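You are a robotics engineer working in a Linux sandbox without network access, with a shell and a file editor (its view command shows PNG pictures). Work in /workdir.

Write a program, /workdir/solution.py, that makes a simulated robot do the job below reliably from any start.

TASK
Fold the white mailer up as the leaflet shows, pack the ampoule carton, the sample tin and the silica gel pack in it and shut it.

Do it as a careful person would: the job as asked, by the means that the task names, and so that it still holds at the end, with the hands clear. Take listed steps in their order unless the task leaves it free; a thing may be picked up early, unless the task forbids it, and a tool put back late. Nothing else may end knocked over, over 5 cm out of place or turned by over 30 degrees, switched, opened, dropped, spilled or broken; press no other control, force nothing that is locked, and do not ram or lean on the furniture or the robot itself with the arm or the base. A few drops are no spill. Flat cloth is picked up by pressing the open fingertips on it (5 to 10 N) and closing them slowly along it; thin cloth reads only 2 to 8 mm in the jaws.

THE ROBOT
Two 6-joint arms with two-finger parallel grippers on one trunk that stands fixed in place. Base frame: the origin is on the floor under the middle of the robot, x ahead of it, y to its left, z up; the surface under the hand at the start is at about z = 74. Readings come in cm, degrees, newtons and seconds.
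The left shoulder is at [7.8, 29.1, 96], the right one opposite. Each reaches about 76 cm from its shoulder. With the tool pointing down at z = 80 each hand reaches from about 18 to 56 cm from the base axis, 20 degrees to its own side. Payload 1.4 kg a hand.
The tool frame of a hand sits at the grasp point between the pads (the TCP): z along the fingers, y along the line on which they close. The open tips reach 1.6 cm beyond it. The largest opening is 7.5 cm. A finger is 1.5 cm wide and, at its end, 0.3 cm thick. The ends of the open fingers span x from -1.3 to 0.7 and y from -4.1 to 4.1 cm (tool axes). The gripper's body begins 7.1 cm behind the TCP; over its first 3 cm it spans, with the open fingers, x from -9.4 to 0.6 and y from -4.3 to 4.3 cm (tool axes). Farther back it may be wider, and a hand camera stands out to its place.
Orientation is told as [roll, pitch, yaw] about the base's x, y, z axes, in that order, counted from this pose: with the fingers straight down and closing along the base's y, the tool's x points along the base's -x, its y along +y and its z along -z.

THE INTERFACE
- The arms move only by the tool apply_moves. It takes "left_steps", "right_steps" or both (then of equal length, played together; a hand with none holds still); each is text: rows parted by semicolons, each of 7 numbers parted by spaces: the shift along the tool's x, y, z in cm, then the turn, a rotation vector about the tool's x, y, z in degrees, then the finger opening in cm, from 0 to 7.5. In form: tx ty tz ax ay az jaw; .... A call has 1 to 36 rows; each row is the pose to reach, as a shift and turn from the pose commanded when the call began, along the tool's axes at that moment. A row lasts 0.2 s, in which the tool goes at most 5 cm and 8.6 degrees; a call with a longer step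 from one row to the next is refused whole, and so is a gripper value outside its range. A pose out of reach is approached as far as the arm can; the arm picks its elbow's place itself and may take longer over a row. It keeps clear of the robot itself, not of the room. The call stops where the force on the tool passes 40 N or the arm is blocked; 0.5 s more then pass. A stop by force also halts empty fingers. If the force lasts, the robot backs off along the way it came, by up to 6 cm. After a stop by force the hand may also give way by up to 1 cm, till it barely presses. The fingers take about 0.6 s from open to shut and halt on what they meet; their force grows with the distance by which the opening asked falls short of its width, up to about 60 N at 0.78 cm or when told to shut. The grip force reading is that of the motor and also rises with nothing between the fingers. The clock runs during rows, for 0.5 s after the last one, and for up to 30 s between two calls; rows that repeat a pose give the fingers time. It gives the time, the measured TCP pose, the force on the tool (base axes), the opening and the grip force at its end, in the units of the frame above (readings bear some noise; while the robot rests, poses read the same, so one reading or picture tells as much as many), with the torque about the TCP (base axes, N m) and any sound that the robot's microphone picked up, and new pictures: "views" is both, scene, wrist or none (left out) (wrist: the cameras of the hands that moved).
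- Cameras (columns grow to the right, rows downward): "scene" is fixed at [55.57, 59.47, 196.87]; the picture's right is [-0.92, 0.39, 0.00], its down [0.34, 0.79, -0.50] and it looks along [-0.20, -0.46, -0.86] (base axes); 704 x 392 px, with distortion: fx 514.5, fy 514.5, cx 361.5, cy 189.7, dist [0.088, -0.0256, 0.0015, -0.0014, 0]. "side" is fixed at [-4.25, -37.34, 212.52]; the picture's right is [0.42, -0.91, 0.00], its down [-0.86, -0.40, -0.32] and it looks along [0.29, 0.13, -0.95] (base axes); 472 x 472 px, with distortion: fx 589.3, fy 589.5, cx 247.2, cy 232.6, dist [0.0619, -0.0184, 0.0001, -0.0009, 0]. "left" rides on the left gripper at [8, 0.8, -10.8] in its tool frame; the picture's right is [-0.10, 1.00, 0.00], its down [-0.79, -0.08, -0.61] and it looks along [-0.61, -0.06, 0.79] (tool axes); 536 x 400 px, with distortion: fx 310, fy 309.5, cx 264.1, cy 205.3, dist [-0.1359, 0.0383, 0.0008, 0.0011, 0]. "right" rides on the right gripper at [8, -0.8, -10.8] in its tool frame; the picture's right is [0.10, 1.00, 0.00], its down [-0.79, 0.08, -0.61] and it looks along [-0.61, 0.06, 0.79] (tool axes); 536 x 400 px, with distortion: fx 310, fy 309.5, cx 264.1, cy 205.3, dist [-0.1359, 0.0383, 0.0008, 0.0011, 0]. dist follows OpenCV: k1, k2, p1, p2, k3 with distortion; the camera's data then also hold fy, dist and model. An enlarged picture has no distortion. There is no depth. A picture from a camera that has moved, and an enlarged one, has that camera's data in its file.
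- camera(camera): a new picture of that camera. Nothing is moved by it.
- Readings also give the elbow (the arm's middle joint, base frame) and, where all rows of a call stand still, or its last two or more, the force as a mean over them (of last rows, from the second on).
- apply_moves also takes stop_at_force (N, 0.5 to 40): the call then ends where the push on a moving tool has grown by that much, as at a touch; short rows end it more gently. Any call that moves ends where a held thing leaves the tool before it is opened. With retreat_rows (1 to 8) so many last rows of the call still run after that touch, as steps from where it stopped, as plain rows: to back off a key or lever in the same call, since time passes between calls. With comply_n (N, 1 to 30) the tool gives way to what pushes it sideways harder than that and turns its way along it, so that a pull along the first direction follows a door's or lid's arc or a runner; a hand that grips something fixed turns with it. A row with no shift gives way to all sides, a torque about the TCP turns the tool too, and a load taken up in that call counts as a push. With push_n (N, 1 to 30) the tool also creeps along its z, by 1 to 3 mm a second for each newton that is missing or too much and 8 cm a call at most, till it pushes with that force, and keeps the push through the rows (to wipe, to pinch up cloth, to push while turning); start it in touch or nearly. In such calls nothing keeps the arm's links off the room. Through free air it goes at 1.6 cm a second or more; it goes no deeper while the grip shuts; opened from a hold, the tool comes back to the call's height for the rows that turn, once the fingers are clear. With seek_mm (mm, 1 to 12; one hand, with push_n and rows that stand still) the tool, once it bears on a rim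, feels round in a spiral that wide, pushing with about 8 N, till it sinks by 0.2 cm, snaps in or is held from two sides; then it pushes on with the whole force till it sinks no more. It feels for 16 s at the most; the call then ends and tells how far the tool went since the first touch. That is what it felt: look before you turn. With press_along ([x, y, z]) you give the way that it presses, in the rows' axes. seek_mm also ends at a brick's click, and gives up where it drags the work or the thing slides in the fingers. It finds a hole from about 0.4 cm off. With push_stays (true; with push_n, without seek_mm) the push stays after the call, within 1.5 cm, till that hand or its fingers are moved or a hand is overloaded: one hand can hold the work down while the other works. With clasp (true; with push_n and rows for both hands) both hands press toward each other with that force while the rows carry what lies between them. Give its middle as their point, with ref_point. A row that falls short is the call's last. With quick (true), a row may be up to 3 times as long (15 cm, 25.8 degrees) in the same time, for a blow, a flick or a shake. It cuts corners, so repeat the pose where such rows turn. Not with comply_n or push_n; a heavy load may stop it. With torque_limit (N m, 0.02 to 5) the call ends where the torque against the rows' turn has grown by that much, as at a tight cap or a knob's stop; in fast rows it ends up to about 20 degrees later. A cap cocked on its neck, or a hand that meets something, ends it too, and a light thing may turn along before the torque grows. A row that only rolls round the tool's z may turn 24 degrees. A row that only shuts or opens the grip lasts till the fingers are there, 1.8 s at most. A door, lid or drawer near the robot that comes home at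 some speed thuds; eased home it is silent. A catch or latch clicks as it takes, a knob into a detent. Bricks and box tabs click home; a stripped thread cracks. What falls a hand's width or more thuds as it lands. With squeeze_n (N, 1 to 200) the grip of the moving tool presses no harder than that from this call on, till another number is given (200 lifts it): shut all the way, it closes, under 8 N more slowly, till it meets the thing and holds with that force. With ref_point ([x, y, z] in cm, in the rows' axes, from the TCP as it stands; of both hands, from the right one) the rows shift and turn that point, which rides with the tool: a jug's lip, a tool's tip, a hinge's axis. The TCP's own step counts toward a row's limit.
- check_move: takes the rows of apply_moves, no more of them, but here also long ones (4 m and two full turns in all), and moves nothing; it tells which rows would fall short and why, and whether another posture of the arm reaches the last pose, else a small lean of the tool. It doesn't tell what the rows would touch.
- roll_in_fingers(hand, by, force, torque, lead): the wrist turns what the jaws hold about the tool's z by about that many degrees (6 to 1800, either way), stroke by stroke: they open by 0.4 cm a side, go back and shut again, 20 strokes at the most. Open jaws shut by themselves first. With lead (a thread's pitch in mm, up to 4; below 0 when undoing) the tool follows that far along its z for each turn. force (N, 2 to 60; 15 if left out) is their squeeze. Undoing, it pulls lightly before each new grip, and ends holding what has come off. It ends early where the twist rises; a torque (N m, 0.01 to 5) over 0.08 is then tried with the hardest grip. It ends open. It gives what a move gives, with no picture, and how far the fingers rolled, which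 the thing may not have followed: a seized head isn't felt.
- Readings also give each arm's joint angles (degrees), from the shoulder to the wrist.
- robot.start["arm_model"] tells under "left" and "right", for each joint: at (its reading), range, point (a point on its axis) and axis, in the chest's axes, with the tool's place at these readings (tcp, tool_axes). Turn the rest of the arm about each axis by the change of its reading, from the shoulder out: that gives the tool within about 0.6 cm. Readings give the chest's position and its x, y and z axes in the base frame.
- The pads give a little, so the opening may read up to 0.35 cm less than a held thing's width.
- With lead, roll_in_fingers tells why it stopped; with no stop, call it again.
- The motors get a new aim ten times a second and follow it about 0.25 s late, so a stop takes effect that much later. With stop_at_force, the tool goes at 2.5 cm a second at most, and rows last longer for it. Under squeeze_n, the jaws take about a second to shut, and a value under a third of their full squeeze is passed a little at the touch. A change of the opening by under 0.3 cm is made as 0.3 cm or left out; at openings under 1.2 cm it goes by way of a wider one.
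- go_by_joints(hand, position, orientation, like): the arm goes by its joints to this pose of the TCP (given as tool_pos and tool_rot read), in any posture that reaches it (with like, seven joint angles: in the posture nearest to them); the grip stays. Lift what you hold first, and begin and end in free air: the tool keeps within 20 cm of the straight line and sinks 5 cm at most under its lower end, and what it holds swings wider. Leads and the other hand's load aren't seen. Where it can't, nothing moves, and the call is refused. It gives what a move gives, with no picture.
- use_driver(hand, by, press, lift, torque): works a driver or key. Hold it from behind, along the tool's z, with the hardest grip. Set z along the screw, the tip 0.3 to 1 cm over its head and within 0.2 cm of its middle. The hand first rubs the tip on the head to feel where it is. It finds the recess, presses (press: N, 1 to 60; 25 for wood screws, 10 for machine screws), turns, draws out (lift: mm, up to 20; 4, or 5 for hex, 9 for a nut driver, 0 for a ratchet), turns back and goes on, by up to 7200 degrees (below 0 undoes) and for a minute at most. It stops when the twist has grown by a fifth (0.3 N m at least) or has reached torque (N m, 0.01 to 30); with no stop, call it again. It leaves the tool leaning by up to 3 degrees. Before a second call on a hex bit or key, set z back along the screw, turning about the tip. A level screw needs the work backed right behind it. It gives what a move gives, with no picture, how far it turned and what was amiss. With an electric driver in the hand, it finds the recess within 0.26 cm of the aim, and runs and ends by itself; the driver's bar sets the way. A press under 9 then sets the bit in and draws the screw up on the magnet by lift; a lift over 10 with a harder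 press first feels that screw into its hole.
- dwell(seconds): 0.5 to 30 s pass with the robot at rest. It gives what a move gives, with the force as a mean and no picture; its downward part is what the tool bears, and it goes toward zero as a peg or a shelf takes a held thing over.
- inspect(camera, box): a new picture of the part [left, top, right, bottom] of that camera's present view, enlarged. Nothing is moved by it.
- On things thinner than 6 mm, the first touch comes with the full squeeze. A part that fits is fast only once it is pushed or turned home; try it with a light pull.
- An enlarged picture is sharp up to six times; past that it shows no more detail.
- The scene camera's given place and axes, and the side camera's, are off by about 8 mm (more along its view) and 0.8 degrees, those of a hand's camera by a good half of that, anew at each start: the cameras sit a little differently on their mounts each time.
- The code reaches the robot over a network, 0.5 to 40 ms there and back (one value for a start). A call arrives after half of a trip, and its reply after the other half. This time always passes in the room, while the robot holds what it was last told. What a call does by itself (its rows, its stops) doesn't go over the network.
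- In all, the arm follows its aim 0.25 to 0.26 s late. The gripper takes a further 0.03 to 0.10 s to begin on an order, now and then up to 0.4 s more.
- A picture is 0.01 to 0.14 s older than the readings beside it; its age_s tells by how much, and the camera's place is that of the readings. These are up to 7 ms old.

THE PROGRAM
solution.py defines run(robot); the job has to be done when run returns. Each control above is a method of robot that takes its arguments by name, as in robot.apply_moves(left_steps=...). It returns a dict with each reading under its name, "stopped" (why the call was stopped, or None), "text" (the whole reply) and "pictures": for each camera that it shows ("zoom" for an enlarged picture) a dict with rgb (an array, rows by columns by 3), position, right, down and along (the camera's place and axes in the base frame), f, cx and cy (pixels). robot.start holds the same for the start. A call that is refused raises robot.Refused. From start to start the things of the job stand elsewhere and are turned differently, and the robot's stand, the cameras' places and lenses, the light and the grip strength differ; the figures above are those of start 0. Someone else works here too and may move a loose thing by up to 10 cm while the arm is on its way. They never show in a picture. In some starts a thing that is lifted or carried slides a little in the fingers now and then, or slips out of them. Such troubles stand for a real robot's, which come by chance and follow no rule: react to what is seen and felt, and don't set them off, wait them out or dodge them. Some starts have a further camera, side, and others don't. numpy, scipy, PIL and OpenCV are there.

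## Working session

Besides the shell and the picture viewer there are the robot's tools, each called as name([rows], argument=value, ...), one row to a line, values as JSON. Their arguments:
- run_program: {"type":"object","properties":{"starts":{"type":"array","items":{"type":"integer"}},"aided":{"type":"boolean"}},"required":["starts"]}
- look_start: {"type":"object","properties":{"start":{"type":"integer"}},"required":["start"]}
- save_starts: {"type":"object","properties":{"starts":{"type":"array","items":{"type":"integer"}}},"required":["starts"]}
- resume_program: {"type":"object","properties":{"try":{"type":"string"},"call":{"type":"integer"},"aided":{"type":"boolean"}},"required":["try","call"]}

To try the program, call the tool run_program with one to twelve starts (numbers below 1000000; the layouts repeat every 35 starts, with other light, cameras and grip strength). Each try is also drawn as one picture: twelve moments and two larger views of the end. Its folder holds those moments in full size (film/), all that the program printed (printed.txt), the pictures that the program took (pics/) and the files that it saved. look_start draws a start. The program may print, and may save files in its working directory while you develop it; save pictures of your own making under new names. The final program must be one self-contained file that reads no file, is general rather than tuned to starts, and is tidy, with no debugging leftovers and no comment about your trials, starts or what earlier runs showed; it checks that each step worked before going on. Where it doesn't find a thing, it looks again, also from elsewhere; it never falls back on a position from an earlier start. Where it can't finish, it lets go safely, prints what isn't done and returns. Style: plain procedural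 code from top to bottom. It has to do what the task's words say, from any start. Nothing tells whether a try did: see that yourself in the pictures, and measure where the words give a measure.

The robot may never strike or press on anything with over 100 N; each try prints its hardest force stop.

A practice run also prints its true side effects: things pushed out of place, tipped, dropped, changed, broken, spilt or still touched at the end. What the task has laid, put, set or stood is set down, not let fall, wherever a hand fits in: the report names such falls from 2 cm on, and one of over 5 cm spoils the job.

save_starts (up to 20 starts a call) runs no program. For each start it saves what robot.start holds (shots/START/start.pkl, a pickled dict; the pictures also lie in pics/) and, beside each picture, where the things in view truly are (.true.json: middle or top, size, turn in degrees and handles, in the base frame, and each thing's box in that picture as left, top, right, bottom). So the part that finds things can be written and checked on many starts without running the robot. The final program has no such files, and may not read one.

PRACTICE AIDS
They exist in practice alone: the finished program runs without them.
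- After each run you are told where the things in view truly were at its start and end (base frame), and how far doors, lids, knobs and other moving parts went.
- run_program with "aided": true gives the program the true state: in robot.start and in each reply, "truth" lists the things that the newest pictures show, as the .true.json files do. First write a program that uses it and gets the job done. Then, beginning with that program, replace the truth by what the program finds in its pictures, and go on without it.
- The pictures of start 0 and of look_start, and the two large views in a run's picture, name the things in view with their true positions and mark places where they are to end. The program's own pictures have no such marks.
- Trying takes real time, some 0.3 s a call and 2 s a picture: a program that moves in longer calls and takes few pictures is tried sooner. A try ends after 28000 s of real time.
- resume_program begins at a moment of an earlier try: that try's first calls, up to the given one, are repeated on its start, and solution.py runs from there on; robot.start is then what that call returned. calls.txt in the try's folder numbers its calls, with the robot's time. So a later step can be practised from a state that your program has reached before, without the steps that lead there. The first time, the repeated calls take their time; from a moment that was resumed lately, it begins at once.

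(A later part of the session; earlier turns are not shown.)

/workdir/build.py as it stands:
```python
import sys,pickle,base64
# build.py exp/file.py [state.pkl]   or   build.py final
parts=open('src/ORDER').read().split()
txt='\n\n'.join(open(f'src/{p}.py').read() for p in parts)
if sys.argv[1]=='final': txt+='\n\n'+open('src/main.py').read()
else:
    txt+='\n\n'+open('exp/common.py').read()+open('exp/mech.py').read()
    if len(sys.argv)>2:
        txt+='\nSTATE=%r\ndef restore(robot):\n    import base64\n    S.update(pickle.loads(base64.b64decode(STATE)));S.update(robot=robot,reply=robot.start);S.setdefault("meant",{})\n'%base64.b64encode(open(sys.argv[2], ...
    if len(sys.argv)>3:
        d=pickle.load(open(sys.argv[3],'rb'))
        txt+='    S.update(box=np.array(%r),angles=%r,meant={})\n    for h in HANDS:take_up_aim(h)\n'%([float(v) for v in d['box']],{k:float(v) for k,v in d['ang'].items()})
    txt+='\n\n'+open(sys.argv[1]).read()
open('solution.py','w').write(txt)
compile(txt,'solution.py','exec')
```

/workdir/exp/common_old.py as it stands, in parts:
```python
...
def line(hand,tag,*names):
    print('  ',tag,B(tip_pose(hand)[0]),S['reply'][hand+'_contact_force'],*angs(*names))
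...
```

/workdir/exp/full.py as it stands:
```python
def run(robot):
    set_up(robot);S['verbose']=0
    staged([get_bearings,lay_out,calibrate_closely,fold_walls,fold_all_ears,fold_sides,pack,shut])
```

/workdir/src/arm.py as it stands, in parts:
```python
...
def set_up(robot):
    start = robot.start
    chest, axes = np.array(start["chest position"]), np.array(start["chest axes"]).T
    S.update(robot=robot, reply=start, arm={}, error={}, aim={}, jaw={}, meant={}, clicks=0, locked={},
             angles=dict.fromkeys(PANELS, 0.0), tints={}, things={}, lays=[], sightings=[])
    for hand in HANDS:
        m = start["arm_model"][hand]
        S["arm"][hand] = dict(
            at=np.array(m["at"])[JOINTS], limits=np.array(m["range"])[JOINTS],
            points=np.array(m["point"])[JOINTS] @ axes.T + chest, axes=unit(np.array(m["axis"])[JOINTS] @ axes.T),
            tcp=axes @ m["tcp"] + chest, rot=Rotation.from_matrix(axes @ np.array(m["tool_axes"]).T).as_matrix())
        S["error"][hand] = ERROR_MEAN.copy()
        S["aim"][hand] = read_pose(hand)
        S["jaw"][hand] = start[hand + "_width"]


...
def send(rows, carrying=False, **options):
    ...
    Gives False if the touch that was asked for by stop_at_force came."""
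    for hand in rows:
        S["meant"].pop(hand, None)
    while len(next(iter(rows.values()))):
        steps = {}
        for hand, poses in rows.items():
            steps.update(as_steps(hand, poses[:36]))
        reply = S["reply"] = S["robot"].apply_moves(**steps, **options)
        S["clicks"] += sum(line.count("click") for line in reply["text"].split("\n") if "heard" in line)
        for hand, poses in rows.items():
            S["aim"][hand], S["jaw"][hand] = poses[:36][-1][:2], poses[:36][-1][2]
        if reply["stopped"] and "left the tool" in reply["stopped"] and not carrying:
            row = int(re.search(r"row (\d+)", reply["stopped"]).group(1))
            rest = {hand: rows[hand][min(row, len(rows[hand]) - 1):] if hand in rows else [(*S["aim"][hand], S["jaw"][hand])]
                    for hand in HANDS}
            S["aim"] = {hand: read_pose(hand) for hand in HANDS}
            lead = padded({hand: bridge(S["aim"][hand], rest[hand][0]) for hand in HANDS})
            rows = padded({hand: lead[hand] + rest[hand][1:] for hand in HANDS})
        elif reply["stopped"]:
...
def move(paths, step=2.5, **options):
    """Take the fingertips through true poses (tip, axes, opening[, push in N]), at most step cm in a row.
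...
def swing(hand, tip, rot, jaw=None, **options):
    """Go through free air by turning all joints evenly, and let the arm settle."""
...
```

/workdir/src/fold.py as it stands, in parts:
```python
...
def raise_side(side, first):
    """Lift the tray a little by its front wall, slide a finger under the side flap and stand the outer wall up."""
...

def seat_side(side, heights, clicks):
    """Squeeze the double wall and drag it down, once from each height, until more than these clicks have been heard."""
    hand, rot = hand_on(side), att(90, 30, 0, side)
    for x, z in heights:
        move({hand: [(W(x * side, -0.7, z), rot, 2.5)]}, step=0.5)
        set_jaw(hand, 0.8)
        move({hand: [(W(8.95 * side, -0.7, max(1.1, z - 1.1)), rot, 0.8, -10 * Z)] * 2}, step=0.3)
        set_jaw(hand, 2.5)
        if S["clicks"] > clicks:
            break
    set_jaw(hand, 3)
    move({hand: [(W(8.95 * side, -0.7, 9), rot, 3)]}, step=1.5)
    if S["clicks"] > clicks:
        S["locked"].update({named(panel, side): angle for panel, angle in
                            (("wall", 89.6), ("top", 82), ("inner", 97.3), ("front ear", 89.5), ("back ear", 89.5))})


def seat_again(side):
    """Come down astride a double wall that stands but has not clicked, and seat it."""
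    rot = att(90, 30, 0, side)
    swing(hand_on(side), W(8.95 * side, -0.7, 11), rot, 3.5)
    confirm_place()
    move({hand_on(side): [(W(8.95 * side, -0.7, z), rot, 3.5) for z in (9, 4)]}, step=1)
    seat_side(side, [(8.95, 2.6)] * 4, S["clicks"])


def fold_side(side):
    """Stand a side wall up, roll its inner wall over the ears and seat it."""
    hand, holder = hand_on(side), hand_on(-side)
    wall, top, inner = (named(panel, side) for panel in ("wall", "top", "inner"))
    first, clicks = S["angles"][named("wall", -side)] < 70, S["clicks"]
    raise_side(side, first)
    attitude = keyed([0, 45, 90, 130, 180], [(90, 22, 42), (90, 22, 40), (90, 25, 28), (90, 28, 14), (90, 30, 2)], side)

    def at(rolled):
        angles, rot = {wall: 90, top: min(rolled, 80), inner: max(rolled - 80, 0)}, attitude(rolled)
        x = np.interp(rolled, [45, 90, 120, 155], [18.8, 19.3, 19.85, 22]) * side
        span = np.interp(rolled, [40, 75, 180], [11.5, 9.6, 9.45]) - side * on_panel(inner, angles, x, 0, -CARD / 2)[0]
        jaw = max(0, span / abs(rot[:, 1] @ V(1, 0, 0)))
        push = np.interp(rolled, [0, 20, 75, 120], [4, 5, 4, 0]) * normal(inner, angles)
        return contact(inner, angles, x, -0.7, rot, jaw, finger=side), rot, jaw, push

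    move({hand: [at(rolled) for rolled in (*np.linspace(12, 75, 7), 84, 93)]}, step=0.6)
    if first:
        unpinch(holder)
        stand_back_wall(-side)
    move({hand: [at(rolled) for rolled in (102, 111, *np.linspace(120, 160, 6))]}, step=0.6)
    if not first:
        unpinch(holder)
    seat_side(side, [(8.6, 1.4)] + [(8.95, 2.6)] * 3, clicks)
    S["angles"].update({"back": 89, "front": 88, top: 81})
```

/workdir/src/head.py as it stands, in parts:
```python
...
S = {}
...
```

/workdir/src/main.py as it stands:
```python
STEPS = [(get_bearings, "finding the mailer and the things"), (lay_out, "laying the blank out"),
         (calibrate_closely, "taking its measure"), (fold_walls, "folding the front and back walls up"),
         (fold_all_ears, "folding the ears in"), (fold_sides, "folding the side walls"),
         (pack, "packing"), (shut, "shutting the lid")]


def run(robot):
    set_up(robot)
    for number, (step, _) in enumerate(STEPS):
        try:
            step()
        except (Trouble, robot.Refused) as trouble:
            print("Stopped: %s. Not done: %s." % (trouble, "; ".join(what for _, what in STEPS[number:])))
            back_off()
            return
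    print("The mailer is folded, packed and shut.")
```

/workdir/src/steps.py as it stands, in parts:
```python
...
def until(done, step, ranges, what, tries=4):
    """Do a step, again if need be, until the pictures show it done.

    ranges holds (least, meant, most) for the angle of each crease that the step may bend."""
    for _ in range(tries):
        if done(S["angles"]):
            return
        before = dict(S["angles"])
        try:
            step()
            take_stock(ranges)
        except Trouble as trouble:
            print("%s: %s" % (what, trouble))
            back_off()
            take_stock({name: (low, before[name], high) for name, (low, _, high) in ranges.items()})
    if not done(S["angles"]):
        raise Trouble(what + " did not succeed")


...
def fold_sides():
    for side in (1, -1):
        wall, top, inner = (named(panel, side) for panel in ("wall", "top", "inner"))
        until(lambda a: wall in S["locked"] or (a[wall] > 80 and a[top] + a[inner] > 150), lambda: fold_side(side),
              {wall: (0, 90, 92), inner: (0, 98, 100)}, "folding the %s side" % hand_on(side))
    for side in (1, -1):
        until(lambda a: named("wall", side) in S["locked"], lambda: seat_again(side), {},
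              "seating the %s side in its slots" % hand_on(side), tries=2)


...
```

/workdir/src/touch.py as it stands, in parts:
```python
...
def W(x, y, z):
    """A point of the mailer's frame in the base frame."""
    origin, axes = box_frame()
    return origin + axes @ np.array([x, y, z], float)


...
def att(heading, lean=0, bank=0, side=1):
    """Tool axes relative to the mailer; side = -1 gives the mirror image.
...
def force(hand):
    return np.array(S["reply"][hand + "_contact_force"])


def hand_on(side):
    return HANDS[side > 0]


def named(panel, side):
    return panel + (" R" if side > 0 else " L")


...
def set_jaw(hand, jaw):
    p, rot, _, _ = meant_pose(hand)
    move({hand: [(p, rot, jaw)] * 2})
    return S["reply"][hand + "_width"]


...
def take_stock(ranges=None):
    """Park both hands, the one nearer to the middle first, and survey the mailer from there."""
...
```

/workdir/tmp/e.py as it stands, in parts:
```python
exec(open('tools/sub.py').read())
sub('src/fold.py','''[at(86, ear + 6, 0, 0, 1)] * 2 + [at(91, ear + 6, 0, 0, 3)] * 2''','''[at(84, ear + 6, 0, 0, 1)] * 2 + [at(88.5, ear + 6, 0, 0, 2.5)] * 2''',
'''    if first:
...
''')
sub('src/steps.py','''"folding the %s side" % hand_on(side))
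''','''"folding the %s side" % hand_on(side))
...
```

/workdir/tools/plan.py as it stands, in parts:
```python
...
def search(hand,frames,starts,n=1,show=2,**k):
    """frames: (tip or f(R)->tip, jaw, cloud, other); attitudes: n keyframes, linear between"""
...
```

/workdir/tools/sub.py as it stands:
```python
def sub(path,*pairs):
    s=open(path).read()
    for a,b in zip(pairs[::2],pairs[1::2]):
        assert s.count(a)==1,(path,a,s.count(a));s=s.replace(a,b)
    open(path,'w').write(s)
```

```bash
cd /workdir && python3 - <<'EOF'
exec(open('tools/sub.py').read())
sub('src/arm.py','meant={}, clicks=0, locked={},','meant={}, seating=0, clicked=set(), locked={},')
sub('src/arm.py','''        S["clicks"] += sum(line.count("click") for line in reply["text"].split("\\n") if "heard" in line)
''','''        if re.search("heard.*click", reply["text"]):
            S["clicked"].add(S["seating"])
''')
s=open('src/fold.py').read()
a=s.index('def seat_side');b=s.index('def seat_again')
s=s[:a]+'''def seated(side):
    """Whether the tabs of this side have been heard to click into their slots. If so, its creases count as locked."""
    if side in S["clicked"]:
        S["locked"].update({named(panel, side): angle for panel, angle in
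                            (("wall", 89.6), ("top", 82), ("inner", 97.3), ("front ear", 89.5), ("back ear", 89.5))})
    return side in S["clicked"]


def seat_side(side, heights):
    """Squeeze the double wall and drag it down, once from each height, until it clicks."""
    hand, rot = hand_on(side), att(90, 30, 0, side)
    S["seating"] = side
    for x, z in heights:
        move({hand: [(W(x * side, -0.7, z), rot, 2.5)]}, step=0.5)
        set_jaw(hand, 0.8)
        for depth in (0.55, 1.1):
            move({hand: [(W(8.95 * side, -0.7, max(1.1, z - depth)), rot, 0.8, -10 * Z)] * 2}, step=0.3)
            if force(hand)[2] > 20 or seated(side):
                break
        set_jaw(hand, 2.5)
        if seated(side):
            break
    set_jaw(hand, 3)
    move({hand: [(W(8.95 * side, -0.7, 9), rot, 3)]}, step=1.5)


'''+s[b:]
open('src/fold.py','w').write(s)
sub('src/fold.py','seat_side(side, [(8.95, 2.6)] * 4, S["clicks"])','seat_side(side, [(8.95, 2.6)] * 4)')
sub('src/fold.py','''    first, clicks = S["angles"][named("wall", -side)] < 70, S["clicks"]
    raise_side(side, first)
''','''    first = S["angles"][named("wall", -side)] < 70
    raise_side(side, first)
    S["seating"] = side
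''')
sub('src/fold.py','''    seat_side(side, [(8.6, 1.4)] + [(8.95, 2.6)] * 3, clicks)
    S["angles"].update({"back": 89, "front": 88, top: 81})
''','''    S["angles"].update({"back": 89, "front": 88, top: 81, inner: 98})
    seat_side(side, [(8.6, 1.4)] + [(8.95, 2.6)] * 3)
''')
sub('src/steps.py','''        before = dict(S["angles"])
''','')
sub('src/steps.py','take_stock({name: (low, before[name], high) for','take_stock({name: (low, S["angles"][name], high) for')
sub('src/steps.py','until(lambda a: wall in S["locked"] or (a[wall]','until(lambda a: seated(side) or (a[wall]')
sub('src/steps.py','until(lambda a: named("wall", side) in S["locked"], lambda','until(lambda a: seated(side), lambda')
EOF
grep -h "heard" -r runs/129_start1020/*.txt | head -5; grep -rh "heard" runs/07[78]*/printed.txt | head -5; sed -n 1,80p exp/mech.py
```

```text
   >> heard: click, click
   >> heard: click, click
TNAMES={'front wall':'front','back wall':'back','lid':'lid','tuck flap':'tuck'}
for w,c in(('left','L'),('right','R')):TNAMES.update({w+' outer wall':'wall '+c,w+' wall top':'top '+c,w+' inner wall':'inner '+c,w+' front ear':'front ear '+c,w+' back ear':'back ear '+c,w+' lid wing':'wing '+c})
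def abbr(k): return {'wall':'O','wing':'W','top':'T','inner':'I'}.get(k[:-2],''.join(w[0] for w in k[:-2].split()))+k[-1] if k[-1] in 'LR' else k[0].upper() if k in('front','back') else k[0]
import inspect
real_survey=survey;real_look=look
def look(name,box=None):
    r=S['robot'].camera(camera=name) if box is None else S['robot'].inspect(camera=name,box=[int(v) for v in box])
    S.setdefault('T',{}).update(truth(r));sh=shot_of(name,r['pictures'][name if box is None else 'zoom']);S.setdefault('took',[]).append(sh)
    return sh
def log(*a): print(*a,file=open('detail.txt','a'))
real_fit=fit_mailer
def fit_mailer(*a,**k):
    f=real_fit(*a,**k)
    if 'fit' not in S or S.get('fitn')!=S.get('nsnap') or sum(f['found'].values())>sum(S['fit']['found'].values()):S['fit']=f
    S['fitn']=S.get('nsnap');return f
def survey(ranges=None):
    S['T']={};S['took']=[];old=S['box'].copy();olda=dict(S['angles']);S['nsnap']=S.get('nsnap',0)+1;who=[f.function for f in inspect.stack()[1:4]];who='/'.join([w for w in who if w not in('take_stock','confirm_place','until','<lambda>','staged')][:2]);ok=False
    try: real_survey(ranges);ok=True
    finally:
        T=S['T'];seen={TNAMES[k]:t['now'] for k,t in T.items() if k in TNAMES};tb=true_box(T)+S.get('boxoff',0) if 'white mailer' in T else S['box']
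        pickle.dump(dict(tag=who,shots=[{k:v for k,v in s.items() if k not in('white','hidden','tint','light')} for s in S['took']],box=tb,old=old,olda=olda,ranges=ranges,ang={**S['angles'],**seen},seen=list(seen),error=S['error'],arm=S['arm'],tints=S['tints'],
            q={h:read_joints(h) for h in HANDS},jaw={h:S['reply'][h+'_width'] for h in HANDS}),open('snap%02d.pkl'%S['nsnap'],'wb'))
        e=S['box']-tb;e[2]=wrap(e[2]);A=S['angles'];f=S.get('fit',dict(found={0:0},seen={0:0}))
        bad=['%s%d(true %d)'%(abbr(k),round(A[k]),round(v)) for k,v in seen.items() if abs(A[k]-v)>(9 if k[:3] in('top','inn','win') else 5)]
        line=('%d %s t%.0f'%(S['nsnap'],who,S['reply']['time']),S['box'].round(1),'%d/%d'%(sum(f['found'].values()),sum(f['seen'].values())),' '.join('%s%d'%(abbr(k),round(A[k])) for k in (ranges or {}) if len(ranges)<8),*(['ERR',e.round(1)] if np.abs(e/(.3,.3,1.2)).max()>1 else []),*bad,'' if ok else 'FAILED')
        log(*line,f.get('spread'),{abbr(k):round(v) for k,v in seen.items() if abs(v)>2},T.get('white mailer',{}).get('tilt'))
        if not ok or len(bad)>1 and S.setdefault('nbad',[0]).append(0) is None and len(S['nbad'])<4:print(*line)
def staged(stages):
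    try:
        for f in stages:f();S.pop('took',0);save_state(f.__name__);log('saved',f.__name__,S['reply']['time'])
        print('DONE locked',len(S['locked']),'t',S['reply']['time'])
    except Trouble as e:
        import traceback;print([(x.name,x.lineno) for x in traceback.extract_tb(e.__traceback__)][1:],e)
real_send=send
def trace(tag=''):
    if 'box' not in S:return
    T=truth();m=T.get('white mailer')
    st=[(f.function,f.lineno) for f in inspect.stack()[2:8] if f.function not in('move','send','<lambda>','g','until','staged')]
    ang=' '.join('%s%d'%(abbr(TNAMES[k]),round(t['now'])) for k,t in sorted(T.items()) if k in TNAMES and abs(t['now'])>2.5)
    e=true_box(T)+S.get('boxoff',0)-S['box'] if m else np.zeros(3);e[2]=wrap(e[2]);e[:2]=e[:2]@box_frame()[1][:2,:2]
    fmt=lambda v,d=1:','.join('%.*f'%(d,x) for x in v)
    print('%.0f'%S['reply']['time'],'/'.join('%s:%d'%x for x in st[:2]),*['%s(%s|%s|%.1f,%.0f)'%(h[0].upper(),fmt(B(tip_pose(h)[0])),fmt(force(h)@box_frame()[1],0),S['reply'][h+'_width'],S['reply'][h+'_finger_force']) for h in HANDS],'d',fmt(e),'tilt%d'%m['tilt'] if m and m['tilt'] else '',ang,tag,file=open('trace.txt','a'))
def send(rows,**k):
    try: r=real_send(rows,**k);trace('' if r else 'TOUCH');return r
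    except Trouble as e:
        trace('TROUBLE '+str(e)[:70])
        log('TROUBLE t',S['reply']['time'],[(f.function,f.lineno) for f in inspect.stack()[1:5]],[l[:300] for l in S['reply']['text'].split('\n') if 'out of reach' in l or 'stopped' in l],{h:(B(tip_pose(h)[0]).round(1),force(h)) for h in HANDS});raise
def wshow(tag,names):
    T=truth(S['robot'].camera(camera='scene'));m=T['white mailer']
    print(tag,*[x for h in HANDS for x in(h[0],B(tip_pose(h)[0]).round(1),(force(h)@box_frame()[1]).round().astype(int))],' '.join('%s%d'%(abbr(TNAMES[k]),round(t['now'])) for k,t in T.items() if k in TNAMES and abbr(TNAMES[k]) in names),m['centre'][:2],m['yaw'],m['tilt'] or '')
TN={'carton':'ampoule carton','tin':'sample tin','gel pack':'silica gel pack'}
def spy(name,show=lambda a,r:r):
    f=globals()[name]
    def g(*a,**k):
        try:r=f(*a,**k)
        except Trouble as e:log('  ',name,'TROUBLE',e);raise
        log('  ',name,'t%.0f'%S['reply']['time'],show(a,r));return r
    globals()[name]=g
def thing_err(a,r):
    T=S.get('T',{}).get(TN[a[0]]);p=S['things'].get(a[0])
    if T is None or p is None:return a[0],r,p
    e=p-np.r_[T['centre'][:2],T['yaw']]-S.get('boxoff',0);e[2]=0 if a[0]=='tin' else (e[2]+90)%180-90
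    return '%s %s %s err %s tilt %s'%(a[0],r,p.round(1),e.round(1),T.get('tilt'))
def after_cal(a,r):
    if 'white mailer' in S.get('T',{}):S['boxoff']=S['box']-true_box(S['T']);S['boxoff'][2]=wrap(S['boxoff'][2])
    return '%s of %d off %s misfit %s'%(np.array(r),len(a[0]),S.get('boxoff'),np.array([s['misfit'] for s in S['sightings']]).round(1))
spy('find_thing',thing_err);spy('add_sightings',after_cal);spy('work_place',lambda a,r:(r,S['edges'].ravel()));spy('slide',lambda a,r:a[0]);spy('pick_up',lambda a,r:(a[0],r,S['reply'][hand_for(a[0])+'_width'],float(tip_pose(hand_for(a[0]))[0][2].round(2)),force(hand_for(a[0]))))
spy('set_down',lambda a,r:(a[0],a[1]));spy('seek',lambda a,r:a)
real_move=move
def move(paths,**k):
    if not S.get('slow') or 'stop_at_force' in k or 'push_n' in k:return real_move(paths,**k)
    for i in range(max(map(len,paths.values()))):real_move({h:[p[min(i,len(p)-1)]] for h,p in paths.items()},**k)
    return True
def audit(rows):
    w={h:S['aim'][h][0]+S['aim'][h][1]@(-4.4,0,-16) for h in HANDS};out=[]
    for h in rows:
        o=HANDS[h=='left'];d=S['aim'][h][1].T@unit(w[o]-w[h])
        t=S['robot'].check_move(**{h+'_steps':';'.join('%.2f %.2f %.2f 0 0 0 %.2f'%(*(k*d),np.clip(S['jaw'][h],0,7.5)) for k in (1,2,3,4))})['text']
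        m=re.search(r'row [^(]*\([^)]*meet[^)]*\)',t)
        if m:out.append('AUDIT %s dist %.1f %s'%(h,np.linalg.norm(w[o]-w[h]),m.group()[:200]))
```

```bash
cd /workdir && python3 - <<'EOF'
exec(open('tools/sub.py').read())
sub('src/fold.py','''    hand, rot = hand_on(side), att(90, 30, 0, side)
    S["seating"] = side
''','''    hand, rot = hand_on(side), att(90, 30, 0, side)
''')
sub('src/fold.py','''    rot = att(90, 30, 0, side)
    swing(hand_on(side), W(8.95 * side, -0.7, 11), rot, 3.5)
''','''    rot, S["seating"] = att(90, 30, 0, side), side
    swing(hand_on(side), W(8.95 * side, -0.7, 11), rot, 3.5)
''')
EOF
python3 build.py exp/full.py
```

```text
(no output)
```

run_program(starts=[1022,1026,1027,1028,1029,1030], aided=true)

```text
start 1022: the program ran to its end; ended at 869 s after 575 calls; force stops 0; side effects: none; picture: runs/130_start1022/film.png
truly, at the start (base frame, cm): white mailer middle [30.2, 10.3, 74.1], turned -104.0 degrees; ampoule carton middle [54.9, 26.9, 74.8], turned 107.0 degrees; white mailer inside top [30.6, 10.2, 74.3], turned -104.0 degrees; sample tin middle [40.1, 41.4, 74.8], turned 130.0 degrees; silica gel pack middle [33.8, -24.9, 74.8], turned 64.0 degrees; white mailer right outer wall middle [27.1, -1.9, 74.1], turned to -0.0 degrees (shut 90.0, open 0.0); white mailer right wall top middle [26.2, -5.4, 74.1], turned to 0.0 degrees (shut 90.0, open 0.0); white mailer right inner wall middle [25.3, -8.8, 74.1], turned to 0.0 degrees (shut 90.0, open 0.0); white mailer right front ear middle [18.6, 1.3, 74.1], turned to -0.0 degrees (shut 90.0, open 0.0); white mailer right back ear middle [36.1, -3.2, 74.1], turned to 0.0 degrees (shut 90.0, open 0.0); white mailer front wall middle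 [21.4, 12.6, 74.1], turned to 0.0 degrees (shut 90.0, open 0.0); white mailer back wall middle [39.1, 8.0, 74.1], turned to -0.0 degrees (shut 90.0, open 0.0); white mailer right lid wing middle [45.2, -4.5, 74.1], turned to 0.0 degrees (shut 90.0, open 0.0); white mailer lid middle [47.8, 5.8, 74.1], turned to -0.0 degrees (shut 90.0, open 0.0); white mailer left outer wall middle [33.4, 22.5, 74.1], turned to -0.0 degrees (shut 90.0, open 0.0); white mailer left front ear middle [24.4, 23.8, 74.1], turned to -0.0 degrees (shut 90.0, open 0.0)
truly, at the end (base frame, cm): white mailer middle [34.0, 2.7, 74.1], turned -94.0 degrees; ampoule carton middle [34.0, 1.6, 75.1], turned 177.0 degrees; white mailer inside top [34.4, 2.7, 74.3], turned -94.0 degrees; sample tin middle [34.3, 6.2, 75.1], turned 16.0 degrees; silica gel pack middle [33.9, -2.3, 75.1], turned 176.0 degrees; white mailer left wall top middle [34.6, 11.7, 80.7], turned to 81.8 degrees (shut 90.0, open 0.0); white mailer right wall top middle [33.4, -6.3, 80.7], turned to 81.2 degrees (shut 90.0, open 0.0); white mailer left front ear middle [31.3, 12.0, 77.3], turned to 89.5 degrees (shut 90.0, open 0.0); white mailer left outer wall middle [34.6, 12.1, 77.4], turned to 89.6 degrees (shut 90.0, open 0.0); white mailer right outer wall middle [33.3, -6.6, 77.4], turned to 89.6 degrees (shut 90.0, open 0.0); white mailer left lid wing middle [34.6, 10.8, 78.0], turned to 91.9 degrees (shut 90.0, open 0.0); white mailer right front ear middle [30.1, -6.0, 77.3], turned to 89.5 degrees (shut 90.0, open 0.0); white mailer left inner wall middle [34.6, 11.4, 77.5], turned to 97.5 degrees (shut 90.0, open 0.0); white mailer right lid wing middle [33.5, -5.4, 78.0], turned to 91.5 degrees (shut 90.0,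 open 0.0); white mailer right inner wall middle [33.4, -5.9, 77.6], turned to 98.0 degrees (shut 90.0, open 0.0); white mailer left back ear middle [37.8, 11.5, 77.2], turned to 89.5 degrees (shut 90.0, open 0.0)
truly, parts that move: white mailer right outer wall turns from 90 (shut) to 0 (open) degrees: -0 at the start, -0 to 90.6 on the way, 89.6 at the end; white mailer right wall top turns from 90 (shut) to 0 (open) degrees: 0 at the start, -0.2 to 99.3 on the way, 81.2 at the end; white mailer right inner wall turns from 90 (shut) to 0 (open) degrees: 0 at the start, 0 to 108.5 on the way, 98 at the end; white mailer right front ear turns from 90 (shut) to 0 (open) degrees: -0 at the start, -76.1 to 155.8 on the way, 89.5 at the end; white mailer right back ear turns from 90 (shut) to 0 (open) degrees: 0 at the start, -78.8 to 147.7 on the way, 89.5 at the end; white mailer front wall turns from 90 (shut) to 0 (open) degrees: 0 at the start, 0 to 160.8 on the way, 89.2 at the end; white mailer back wall turns from 90 (shut) to 0 (open) degrees: -0 at the start, -0.5 to 161.9 on the way, 91.2 at the end; white mailer right lid wing turns from 90 (shut) to 0 (open) degrees: 0 at the start, 0 to 172 on the way, 91.5 at the end
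DONE locked 10 t 866.9

start 1026: the program ran to its end; ended at 895 s after 610 calls; force stops 0; side effects: none; picture: runs/130_start1026/film.png
truly, at the start (base frame, cm): white mailer middle [40.5, 8.2, 74.1], turned -119.0 degrees; ampoule carton middle [25.6, 27.2, 74.8], turned 30.0 degrees; white mailer inside top [40.8, 8.0, 74.3], turned -119.0 degrees; sample tin middle [42.7, 32.8, 74.8], turned 59.0 degrees; silica gel pack middle [31.4, -31.3, 74.8], turned -13.0 degrees; white mailer right wall top middle [32.5, -5.9, 74.1], turned to 0.0 degrees (shut 90.0, open 0.0); white mailer right inner wall middle [30.8, -9.0, 74.1], turned to 0.0 degrees (shut 90.0, open 0.0); white mailer right outer wall middle [34.3, -2.8, 74.1], turned to -0.0 degrees (shut 90.0, open 0.0); white mailer right back ear middle [42.6, -6.3, 74.1], turned to 0.0 degrees (shut 90.0, open 0.0); white mailer right front ear middle [26.9, 2.5, 74.1], turned to -0.0 degrees (shut 90.0, open 0.0); white mailer left front ear middle [38.3, 22.8, 74.1], turned to -0.0 degrees (shut 90.0, open 0.0); white mailer front wall middle [32.5, 12.7, 74.1], turned to 0.0 degrees (shut 90.0, open 0.0); white mailer left outer wall middle [46.6, 19.2, 74.1], turned to -0.0 degrees (shut 90.0, open 0.0); white mailer right lid wing middle [51.1, -10.0, 74.1], turned to 0.0 degrees (shut 90.0, open 0.0); white mailer left wall top middle [48.4, 22.3, 74.1], turned to 0.0 degrees (shut 90.0, open 0.0); white mailer back wall middle [48.4, 3.7, 74.1], turned to -0.0 degrees (shut 90.0, open 0.0)
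truly, at the end (base frame, cm): white mailer middle [34.6, 2.3, 74.1], turned -94.0 degrees; white mailer inside top [35.0, 2.3, 74.3], turned -94.0 degrees; sample tin middle [34.9, 6.3, 75.1], turned -88.0 degrees; silica gel pack middle [34.6, -2.7, 75.1], turned -4.0 degrees; white mailer left wall top middle [35.2, 11.3, 80.7], turned to 81.9 degrees (shut 90.0, open 0.0); white mailer right wall top middle [34.0, -6.7, 80.7], turned to 81.3 degrees (shut 90.0, open 0.0); white mailer left outer wall middle [35.2, 11.6, 77.4], turned to 89.6 degrees (shut 90.0, open 0.0); white mailer left front ear middle [31.9, 11.5, 77.3], turned to 89.5 degrees (shut 90.0, open 0.0); white mailer right outer wall middle [33.9, -7.0, 77.4], turned to 89.6 degrees (shut 90.0, open 0.0); white mailer left lid wing middle [35.2, 10.5, 78.1], turned to 89.5 degrees (shut 90.0, open 0.0); white mailer right lid wing middle [34.1, -5.8, 78.1], turned to 91.7 degrees (shut 90.0, open 0.0); white mailer left inner wall middle [35.2, 10.9, 77.5], turned to 97.4 degrees (shut 90.0, open 0.0); white mailer right inner wall middle [34.0, -6.3, 77.6], turned to 98.0 degrees (shut 90.0, open 0.0); white mailer left back ear middle [38.4, 11.1, 77.2], turned to 89.5 degrees (shut 90.0, open 0.0); white mailer right back ear middle [37.1, -6.9, 77.2], turned to 89.5 degrees (shut 90.0, open 0.0); white mailer lid middle [34.6, 2.3, 80.5], turned to 90.4 degrees (shut 90.0, open 0.0)
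truly, parts that move: white mailer right wall top turns from 90 (shut) to 0 (open) degrees: 0 at the start, 0 to 98.7 on the way, 81.3 at the end; white mailer right inner wall turns from 90 (shut) to 0 (open) degrees: 0 at the start, 0 to 104.7 on the way, 98 at the end; white mailer right outer wall turns from 90 (shut) to 0 (open) degrees: -0 at the start, -0 to 91.5 on the way, 89.6 at the end; white mailer right back ear turns from 90 (shut) to 0 (open) degrees: 0 at the start, -78.8 to 151.8 on the way, 89.5 at the end; white mailer right front ear turns from 90 (shut) to 0 (open) degrees: -0 at the start, -77.5 to 156.2 on the way, 89.5 at the end; white mailer left front ear turns from 90 (shut) to 0 (open) degrees: -0 at the start, -77.5 to 151.2 on the way, 89.5 at the end; white mailer front wall turns from 90 (shut) to 0 (open) degrees: 0 at the start, 0 to 161.2 on the way, 89.2 at the end; white mailer left outer wall turns from 90 (shut) to 0 (open) degrees: -0 at the start, -0.4 to 90.4 on the way, 89.6 at the end
packing the tin: stopped in row 22 (left hand): the held thing left the tool; the commanded pose is now the measured one
DONE locked 10 t 893.9

start 1027: the program ran to its end; ended at 910 s after 620 calls; force stops 0; side effects: none; picture: runs/130_start1027/film.png
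truly, at the start (base frame, cm): white mailer middle [28.0, -6.7, 74.1], turned -107.0 degrees; ampoule carton middle [41.6, 30.7, 74.8], turned -13.0 degrees; white mailer inside top [28.3, -6.9, 74.3], turned -107.0 degrees; sample tin middle [53.1, 16.3, 74.8], turned -75.0 degrees; silica gel pack middle [28.1, -46.6, 74.8], turned 58.0 degrees; white mailer left wall top middle [32.6, 8.8, 74.1], turned to 0.0 degrees (shut 90.0, open 0.0); white mailer left inner wall middle [33.6, 12.1, 74.1], turned to 0.0 degrees (shut 90.0, open 0.0); white mailer left outer wall middle [31.6, 5.3, 74.1], turned to -0.0 degrees (shut 90.0, open 0.0); white mailer left front ear middle [22.7, 7.0, 74.1], turned to -0.0 degrees (shut 90.0, open 0.0); white mailer right back ear middle [33.3, -20.5, 74.1], turned to 0.0 degrees (shut 90.0, open 0.0); white mailer left back ear middle [39.9, 1.8, 74.1], turned to 0.0 degrees (shut 90.0, open 0.0); white mailer right lid wing middle [42.3, -22.1, 74.1], turned to 0.0 degrees (shut 90.0, open 0.0); white mailer right outer wall middle [24.3, -18.8, 74.1], turned to -0.0 degrees (shut 90.0, open 0.0); white mailer back wall middle [36.7, -9.4, 74.1], turned to -0.0 degrees (shut 90.0, open 0.0); white mailer right wall top middle [23.3, -22.2, 74.1], turned to 0.0 degrees (shut 90.0, open 0.0); white mailer right inner wall middle [22.3, -25.6, 74.1], turned to 0.0 degrees (shut 90.0, open 0.0)
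truly, at the end (base frame, cm): white mailer middle [33.9, 0.1, 74.1], turned -90.0 degrees; ampoule carton middle [34.1, -1.0, 75.1], turned 1.0 degrees; white mailer inside top [34.3, 0.1, 74.3], turned -90.0 degrees; silica gel pack middle [34.0, -5.7, 75.1], turned -179.0 degrees; white mailer left wall top middle [34.0, 9.1, 80.7], turned to 81.8 degrees (shut 90.0, open 0.0); white mailer right wall top middle [33.9, -8.9, 80.7], turned to 83.5 degrees (shut 90.0, open 0.0); white mailer left outer wall middle [34.0, 9.4, 77.4], turned to 89.6 degrees (shut 90.0, open 0.0); white mailer left front ear middle [30.6, 9.1, 77.3], turned to 89.5 degrees (shut 90.0, open 0.0); white mailer left lid wing middle [34.0, 8.3, 78.0], turned to 89.6 degrees (shut 90.0, open 0.0); white mailer left inner wall middle [33.9, 8.7, 77.5], turned to 97.5 degrees (shut 90.0, open 0.0); white mailer right outer wall middle [33.9, -9.3, 77.4], turned to 89.6 degrees (shut 90.0, open 0.0); white mailer right lid wing middle [34.0, -8.1, 78.0], turned to 91.2 degrees (shut 90.0, open 0.0); white mailer right inner wall middle [33.9, -8.6, 77.5], turned to 95.8 degrees (shut 90.0, open 0.0); white mailer left back ear middle [37.2, 9.1, 77.2], turned to 89.5 degrees (shut 90.0, open 0.0); white mailer lid middle [33.9, 0.1, 80.4], turned to 91.1 degrees (shut 90.0, open 0.0); white mailer front wall middle [28.0, 0.1, 77.4], turned to 89.2 degrees (shut 90.0, open 0.0)
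truly, parts that move: white mailer left wall top turns from 90 (shut) to 0 (open) degrees: 0 at the start, -0.1 to 99.1 on the way, 81.8 at the end; white mailer left inner wall turns from 90 (shut) to 0 (open) degrees: 0 at the start, 0 to 108.5 on the way, 97.5 at the end; white mailer left outer wall turns from 90 (shut) to 0 (open) degrees: -0 at the start, -0.2 to 90.4 on the way, 89.6 at the end; white mailer left front ear turns from 90 (shut) to 0 (open) degrees: -0 at the start, -76.6 to 155.1 on the way, 89.5 at the end; white mailer right back ear turns from 90 (shut) to 0 (open) degrees: 0 at the start, -78.8 to 150.7 on the way, 89.5 at the end; white mailer left back ear turns from 90 (shut) to 0 (open) degrees: 0 at the start, -75.9 to 151.2 on the way, 89.5 at the end; white mailer right lid wing turns from 90 (shut) to 0 (open) degrees: 0 at the start, 0 to 172 on the way, 91.2 at the end; white mailer right outer wall turns from 90 (shut) to 0 (open) degrees: -0 at the start, -0 to 90.9 on the way, 89.6 at the end
packing the gel pack: stopped in row 19 (right hand): the held thing left the tool; the commanded pose is now the measured one
DONE locked 10 t 909.0

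start 1028: the program ran to its end; ended at 931 s after 649 calls; force stops 1, the hardest at 40 N; side effects: none; picture: runs/130_start1028/film.png
truly, at the start (base frame, cm): white mailer middle [55.9, -1.7, 74.1], turned 132.0 degrees; ampoule carton middle [34.7, 20.3, 74.8], turned 37.0 degrees; white mailer inside top [55.6, -2.0, 74.3], turned 132.0 degrees; sample tin middle [48.8, 30.4, 74.8], turned -175.0 degrees; silica gel pack middle [41.3, -37.9, 74.8], turned -25.0 degrees; white mailer right lid wing middle [35.3, -6.1, 74.1], turned to 0.0 degrees (shut 90.0, open 0.0); white mailer tuck flap middle [36.1, -19.7, 74.1], turned to -0.0 degrees (shut 90.0, open 0.0); white mailer lid middle [42.5, -13.9, 74.1], turned to -0.0 degrees (shut 90.0, open 0.0); white mailer right back ear middle [41.4, 0.8, 74.1], turned to 0.0 degrees (shut 90.0, open 0.0); white mailer back wall middle [49.2, -7.9, 74.1], turned to -0.0 degrees (shut 90.0, open 0.0); white mailer right inner wall middle [42.7, 12.9, 74.1], turned to 0.0 degrees (shut 90.0, open 0.0); white mailer right wall top middle [45.0, 10.3, 74.1], turned to 0.0 degrees (shut 90.0, open 0.0); white mailer left lid wing middle [49.6, -21.8, 74.1], turned to 0.0 degrees (shut 90.0, open 0.0); white mailer right outer wall middle [47.5, 7.6, 74.1], turned to -0.0 degrees (shut 90.0, open 0.0); white mailer left back ear middle [57.1, -16.4, 74.1], turned to 0.0 degrees (shut 90.0, open 0.0); white mailer right front ear middle [54.8, 13.0, 74.1], turned to -0.0 degrees (shut 90.0, open 0.0)
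truly, at the end (base frame, cm): white mailer middle [32.9, -2.5, 74.1], turned -90.0 degrees; ampoule carton middle [33.1, -3.4, 75.1], turned 1.0 degrees; white mailer inside top [33.3, -2.5, 74.3], turned -90.0 degrees; sample tin middle [32.8, 1.5, 75.1], turned 97.0 degrees; silica gel pack middle [33.0, -7.8, 75.1], turned 2.0 degrees; white mailer left lid wing middle [33.5, 5.7, 84.2], turned to 89.7 degrees (shut 90.0, open 0.0); white mailer right lid wing middle [33.5, -10.7, 84.2], turned to 91.1 degrees (shut 90.0, open 0.0); white mailer right wall top middle [32.9, -11.5, 80.7], turned to 81.9 degrees (shut 90.0, open 0.0); white mailer left wall top middle [32.9, 6.5, 80.7], turned to 82.2 degrees (shut 90.0, open 0.0); white mailer right front ear middle [29.7, -11.5, 77.3], turned to 89.5 degrees (shut 90.0, open 0.0); white mailer left front ear middle [29.7, 6.5, 77.3], turned to 89.5 degrees (shut 90.0, open 0.0); white mailer right outer wall middle [32.9, -11.9, 77.4], turned to 89.6 degrees (shut 90.0, open 0.0); white mailer left outer wall middle [32.9, 6.8, 77.4], turned to 89.6 degrees (shut 90.0, open 0.0); white mailer right inner wall middle [32.9, -11.2, 77.5], turned to 97.4 degrees (shut 90.0, open 0.0); white mailer left inner wall middle [32.9, 6.1, 77.5], turned to 97.1 degrees (shut 90.0, open 0.0); white mailer left back ear middle [36.1, 6.5, 77.2], turned to 89.5 degrees (shut 90.0, open 0.0)
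truly, parts that move: white mailer right lid wing turns from 90 (shut) to 0 (open) degrees: 0 at the start, -0.1 to 172 on the way, 91.1 at the end; white mailer tuck flap turns from 90 (shut) to 0 (open) degrees: -0 at the start, -0.3 to 135 on the way, 78.5 at the end; white mailer lid turns from 90 (shut) to 0 (open) degrees: -0 at the start, -71.1 to 62.8 on the way, 40.2 at the end; white mailer right back ear turns from 90 (shut) to 0 (open) degrees: 0 at the start, -77.3 to 149.4 on the way, 89.5 at the end; white mailer back wall turns from 90 (shut) to 0 (open) degrees: -0 at the start, -0.4 to 161.1 on the way, 91.2 at the end; white mailer right inner wall turns from 90 (shut) to 0 (open) degrees: 0 at the start, 0 to 109.2 on the way, 97.4 at the end; white mailer right wall top turns from 90 (shut) to 0 (open) degrees: 0 at the start, -0.1 to 99.3 on the way, 81.9 at the end; white mailer left lid wing turns from 90 (shut) to 0 (open) degrees: 0 at the start, 0 to 172 on the way, 89.7 at the end
shutting the lid: stopped in row 11 (right hand): the force on the tool passed its limit at 40 N (the readings are from after the stop); the commanded pose is now the measured one
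[('shut', 2245)] the lid does not stay shut

start 1029: the program ran to its end; ended at 854 s after 576 calls; force stops 0; side effects: none; picture: runs/130_start1029/film.png
truly, at the start (base frame, cm): white mailer middle [39.9, 5.2, 74.1], turned -103.0 degrees; ampoule carton middle [31.9, 33.5, 74.8], turned -79.0 degrees; white mailer inside top [40.2, 5.1, 74.3], turned -103.0 degrees; sample tin middle [47.5, 35.1, 74.8], turned 150.0 degrees; silica gel pack middle [46.1, -19.6, 74.8], turned 163.0 degrees; white mailer right outer wall middle [37.0, -7.0, 74.1], turned to -0.0 degrees (shut 90.0, open 0.0); white mailer right wall top middle [36.2, -10.5, 74.1], turned to 0.0 degrees (shut 90.0, open 0.0); white mailer left front ear middle [33.7, 18.6, 74.1], turned to -0.0 degrees (shut 90.0, open 0.0); white mailer right front ear middle [28.4, -4.0, 74.1], turned to -0.0 degrees (shut 90.0, open 0.0); white mailer right inner wall middle [35.4, -14.0, 74.1], turned to 0.0 degrees (shut 90.0, open 0.0); white mailer left wall top middle [43.5, 21.0, 74.1], turned to 0.0 degrees (shut 90.0, open 0.0); white mailer left outer wall middle [42.7, 17.5, 74.1], turned to -0.0 degrees (shut 90.0, open 0.0); white mailer left inner wall middle [44.3, 24.4, 74.1], turned to 0.0 degrees (shut 90.0, open 0.0); white mailer right back ear middle [46.0, -8.1, 74.1], turned to 0.0 degrees (shut 90.0, open 0.0); white mailer front wall middle [31.0, 7.3, 74.1], turned to 0.0 degrees (shut 90.0, open 0.0); white mailer back wall middle [48.8, 3.2, 74.1], turned to -0.0 degrees (shut 90.0, open 0.0)
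truly, at the end (base frame, cm): white mailer middle [34.9, 3.6, 74.1], turned -94.0 degrees; ampoule carton middle [35.3, 2.9, 75.1], turned -3.0 degrees; sample tin middle [35.3, 7.5, 75.1], turned 55.0 degrees; silica gel pack middle [34.9, -1.4, 75.1], turned 176.0 degrees; white mailer left wall top middle [35.5, 12.6, 80.7], turned to 82.1 degrees (shut 90.0, open 0.0); white mailer right wall top middle [34.3, -5.4, 80.7], turned to 82.1 degrees (shut 90.0, open 0.0); white mailer left outer wall middle [35.6, 12.9, 77.4], turned to 89.6 degrees (shut 90.0, open 0.0); white mailer right outer wall middle [34.3, -5.7, 77.4], turned to 89.6 degrees (shut 90.0, open 0.0); white mailer left front ear middle [32.2, 12.8, 77.3], turned to 89.5 degrees (shut 90.0, open 0.0); white mailer left lid wing middle [35.5, 11.8, 78.0], turned to 89.2 degrees (shut 90.0, open 0.0); white mailer right lid wing middle [34.4, -4.5, 78.0], turned to 91.8 degrees (shut 90.0, open 0.0); white mailer left inner wall middle [35.5, 12.2, 77.5], turned to 97.2 degrees (shut 90.0, open 0.0); white mailer right inner wall middle [34.3, -5.0, 77.5], turned to 97.2 degrees (shut 90.0, open 0.0); white mailer left back ear middle [38.7, 12.4, 77.2], turned to 89.5 degrees (shut 90.0, open 0.0); white mailer right back ear middle [37.5, -5.6, 77.2], turned to 89.5 degrees (shut 90.0, open 0.0); white mailer lid middle [34.9, 3.6, 80.4], turned to 91.1 degrees (shut 90.0, open 0.0)
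truly, parts that move: white mailer right outer wall turns from 90 (shut) to 0 (open) degrees: -0 at the start, -0 to 92.1 on the way, 89.6 at the end; white mailer right wall top turns from 90 (shut) to 0 (open) degrees: 0 at the start, 0 to 99 on the way, 82.1 at the end; white mailer left front ear turns from 90 (shut) to 0 (open) degrees: -0 at the start, -76.6 to 151.7 on the way, 89.5 at the end; white mailer right front ear turns from 90 (shut) to 0 (open) degrees: -0 at the start, -76.6 to 156.2 on the way, 89.5 at the end; white mailer right inner wall turns from 90 (shut) to 0 (open) degrees: 0 at the start, 0 to 108.1 on the way, 97.2 at the end; white mailer left wall top turns from 90 (shut) to 0 (open) degrees: 0 at the start, -0.2 to 99.3 on the way, 82.1 at the end; white mailer left outer wall turns from 90 (shut) to 0 (open) degrees: -0 at the start, -0.3 to 90.4 on the way, 89.6 at the end; white mailer left inner wall turns from 90 (shut) to 0 (open) degrees: 0 at the start, -0.2 to 101.1 on the way, 97.2 at the end
DONE locked 10 t 853.0

start 1030: the program ran to its end; ended at 890 s after 612 calls; force stops 0; side effects: none; picture: runs/130_start1030/film.png
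truly, at the start (base frame, cm): white mailer middle [39.4, -7.2, 74.1], turned -108.0 degrees; ampoule carton middle [36.9, 23.5, 74.8], turned -46.0 degrees; white mailer inside top [39.7, -7.3, 74.3], turned -108.0 degrees; sample tin middle [48.9, 21.9, 74.8], turned 163.0 degrees; silica gel pack middle [41.5, -35.3, 74.8], turned 13.0 degrees; white mailer right outer wall middle [35.5, -19.2, 74.1], turned to -0.0 degrees (shut 90.0, open 0.0); white mailer right wall top middle [34.4, -22.6, 74.1], turned to 0.0 degrees (shut 90.0, open 0.0); white mailer right inner wall middle [33.4, -26.0, 74.1], turned to 0.0 degrees (shut 90.0, open 0.0); white mailer right front ear middle [27.2, -15.5, 74.1], turned to -0.0 degrees (shut 90.0, open 0.0); white mailer right back ear middle [44.4, -21.0, 74.1], turned to 0.0 degrees (shut 90.0, open 0.0); white mailer left front ear middle [34.3, 6.6, 74.1], turned to -0.0 degrees (shut 90.0, open 0.0); white mailer left inner wall middle [45.3, 11.6, 74.1], turned to 0.0 degrees (shut 90.0, open 0.0); white mailer left wall top middle [44.3, 8.2, 74.1], turned to 0.0 degrees (shut 90.0, open 0.0); white mailer front wall middle [30.7, -4.4, 74.1], turned to 0.0 degrees (shut 90.0, open 0.0); white mailer left outer wall middle [43.2, 4.8, 74.1], turned to -0.0 degrees (shut 90.0, open 0.0); white mailer back wall middle [48.1, -10.0, 74.1], turned to -0.0 degrees (shut 90.0, open 0.0)
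truly, at the end (base frame, cm): white mailer middle [35.3, 0.2, 74.1], turned -94.0 degrees; ampoule carton middle [35.3, -0.8, 75.1], turned -4.0 degrees; white mailer inside top [35.7, 0.1, 74.3], turned -94.0 degrees; sample tin middle [35.7, 3.8, 75.1], turned 90.0 degrees; silica gel pack middle [35.2, -5.3, 75.1], turned 175.0 degrees; white mailer left lid wing middle [35.8, 8.4, 82.8], turned to 89.9 degrees (shut 90.0, open 0.0); white mailer right lid wing middle [34.6, -8.0, 82.8], turned to 90.7 degrees (shut 90.0, open 0.0); white mailer left wall top middle [36.0, 9.2, 80.7], turned to 81.5 degrees (shut 90.0, open 0.0); white mailer right wall top middle [34.7, -8.8, 80.7], turned to 81.9 degrees (shut 90.0, open 0.0); white mailer left front ear middle [32.8, 9.4, 77.2], turned to 89.5 degrees (shut 90.0, open 0.0); white mailer left outer wall middle [36.1, 9.5, 77.4], turned to 89.6 degrees (shut 90.0, open 0.0); white mailer right front ear middle [31.5, -8.6, 77.2], turned to 89.5 degrees (shut 90.0, open 0.0); white mailer right outer wall middle [34.6, -9.1, 77.4], turned to 89.6 degrees (shut 90.0, open 0.0); white mailer left inner wall middle [36.0, 8.8, 77.6], turned to 97.8 degrees (shut 90.0, open 0.0); white mailer right inner wall middle [34.7, -8.4, 77.5], turned to 97.4 degrees (shut 90.0, open 0.0); white mailer left back ear middle [39.2, 8.9, 77.2], turned to 89.5 degrees (shut 90.0, open 0.0)
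truly, parts that move: white mailer right outer wall turns from 90 (shut) to 0 (open) degrees: -0 at the start, -0 to 90.8 on the way, 89.6 at the end; white mailer right wall top turns from 90 (shut) to 0 (open) degrees: 0 at the start, 0 to 99.2 on the way, 81.9 at the end; white mailer right inner wall turns from 90 (shut) to 0 (open) degrees: 0 at the start, 0 to 109.2 on the way, 97.4 at the end; white mailer right front ear turns from 90 (shut) to 0 (open) degrees: -0 at the start, -77.5 to 155 on the way, 89.5 at the end; white mailer right back ear turns from 90 (shut) to 0 (open) degrees: 0 at the start, -77 to 148.2 on the way, 89.5 at the end; white mailer left front ear turns from 90 (shut) to 0 (open) degrees: -0 at the start, -77.5 to 152.4 on the way, 89.5 at the end; white mailer left inner wall turns from 90 (shut) to 0 (open) degrees: 0 at the start, 0 to 103.5 on the way, 97.8 at the end; white mailer left wall top turns from 90 (shut) to 0 (open) degrees: 0 at the start, 0 to 99.3 on the way, 81.5 at the end
[('shut', 2245)] the lid does not stay shut
```

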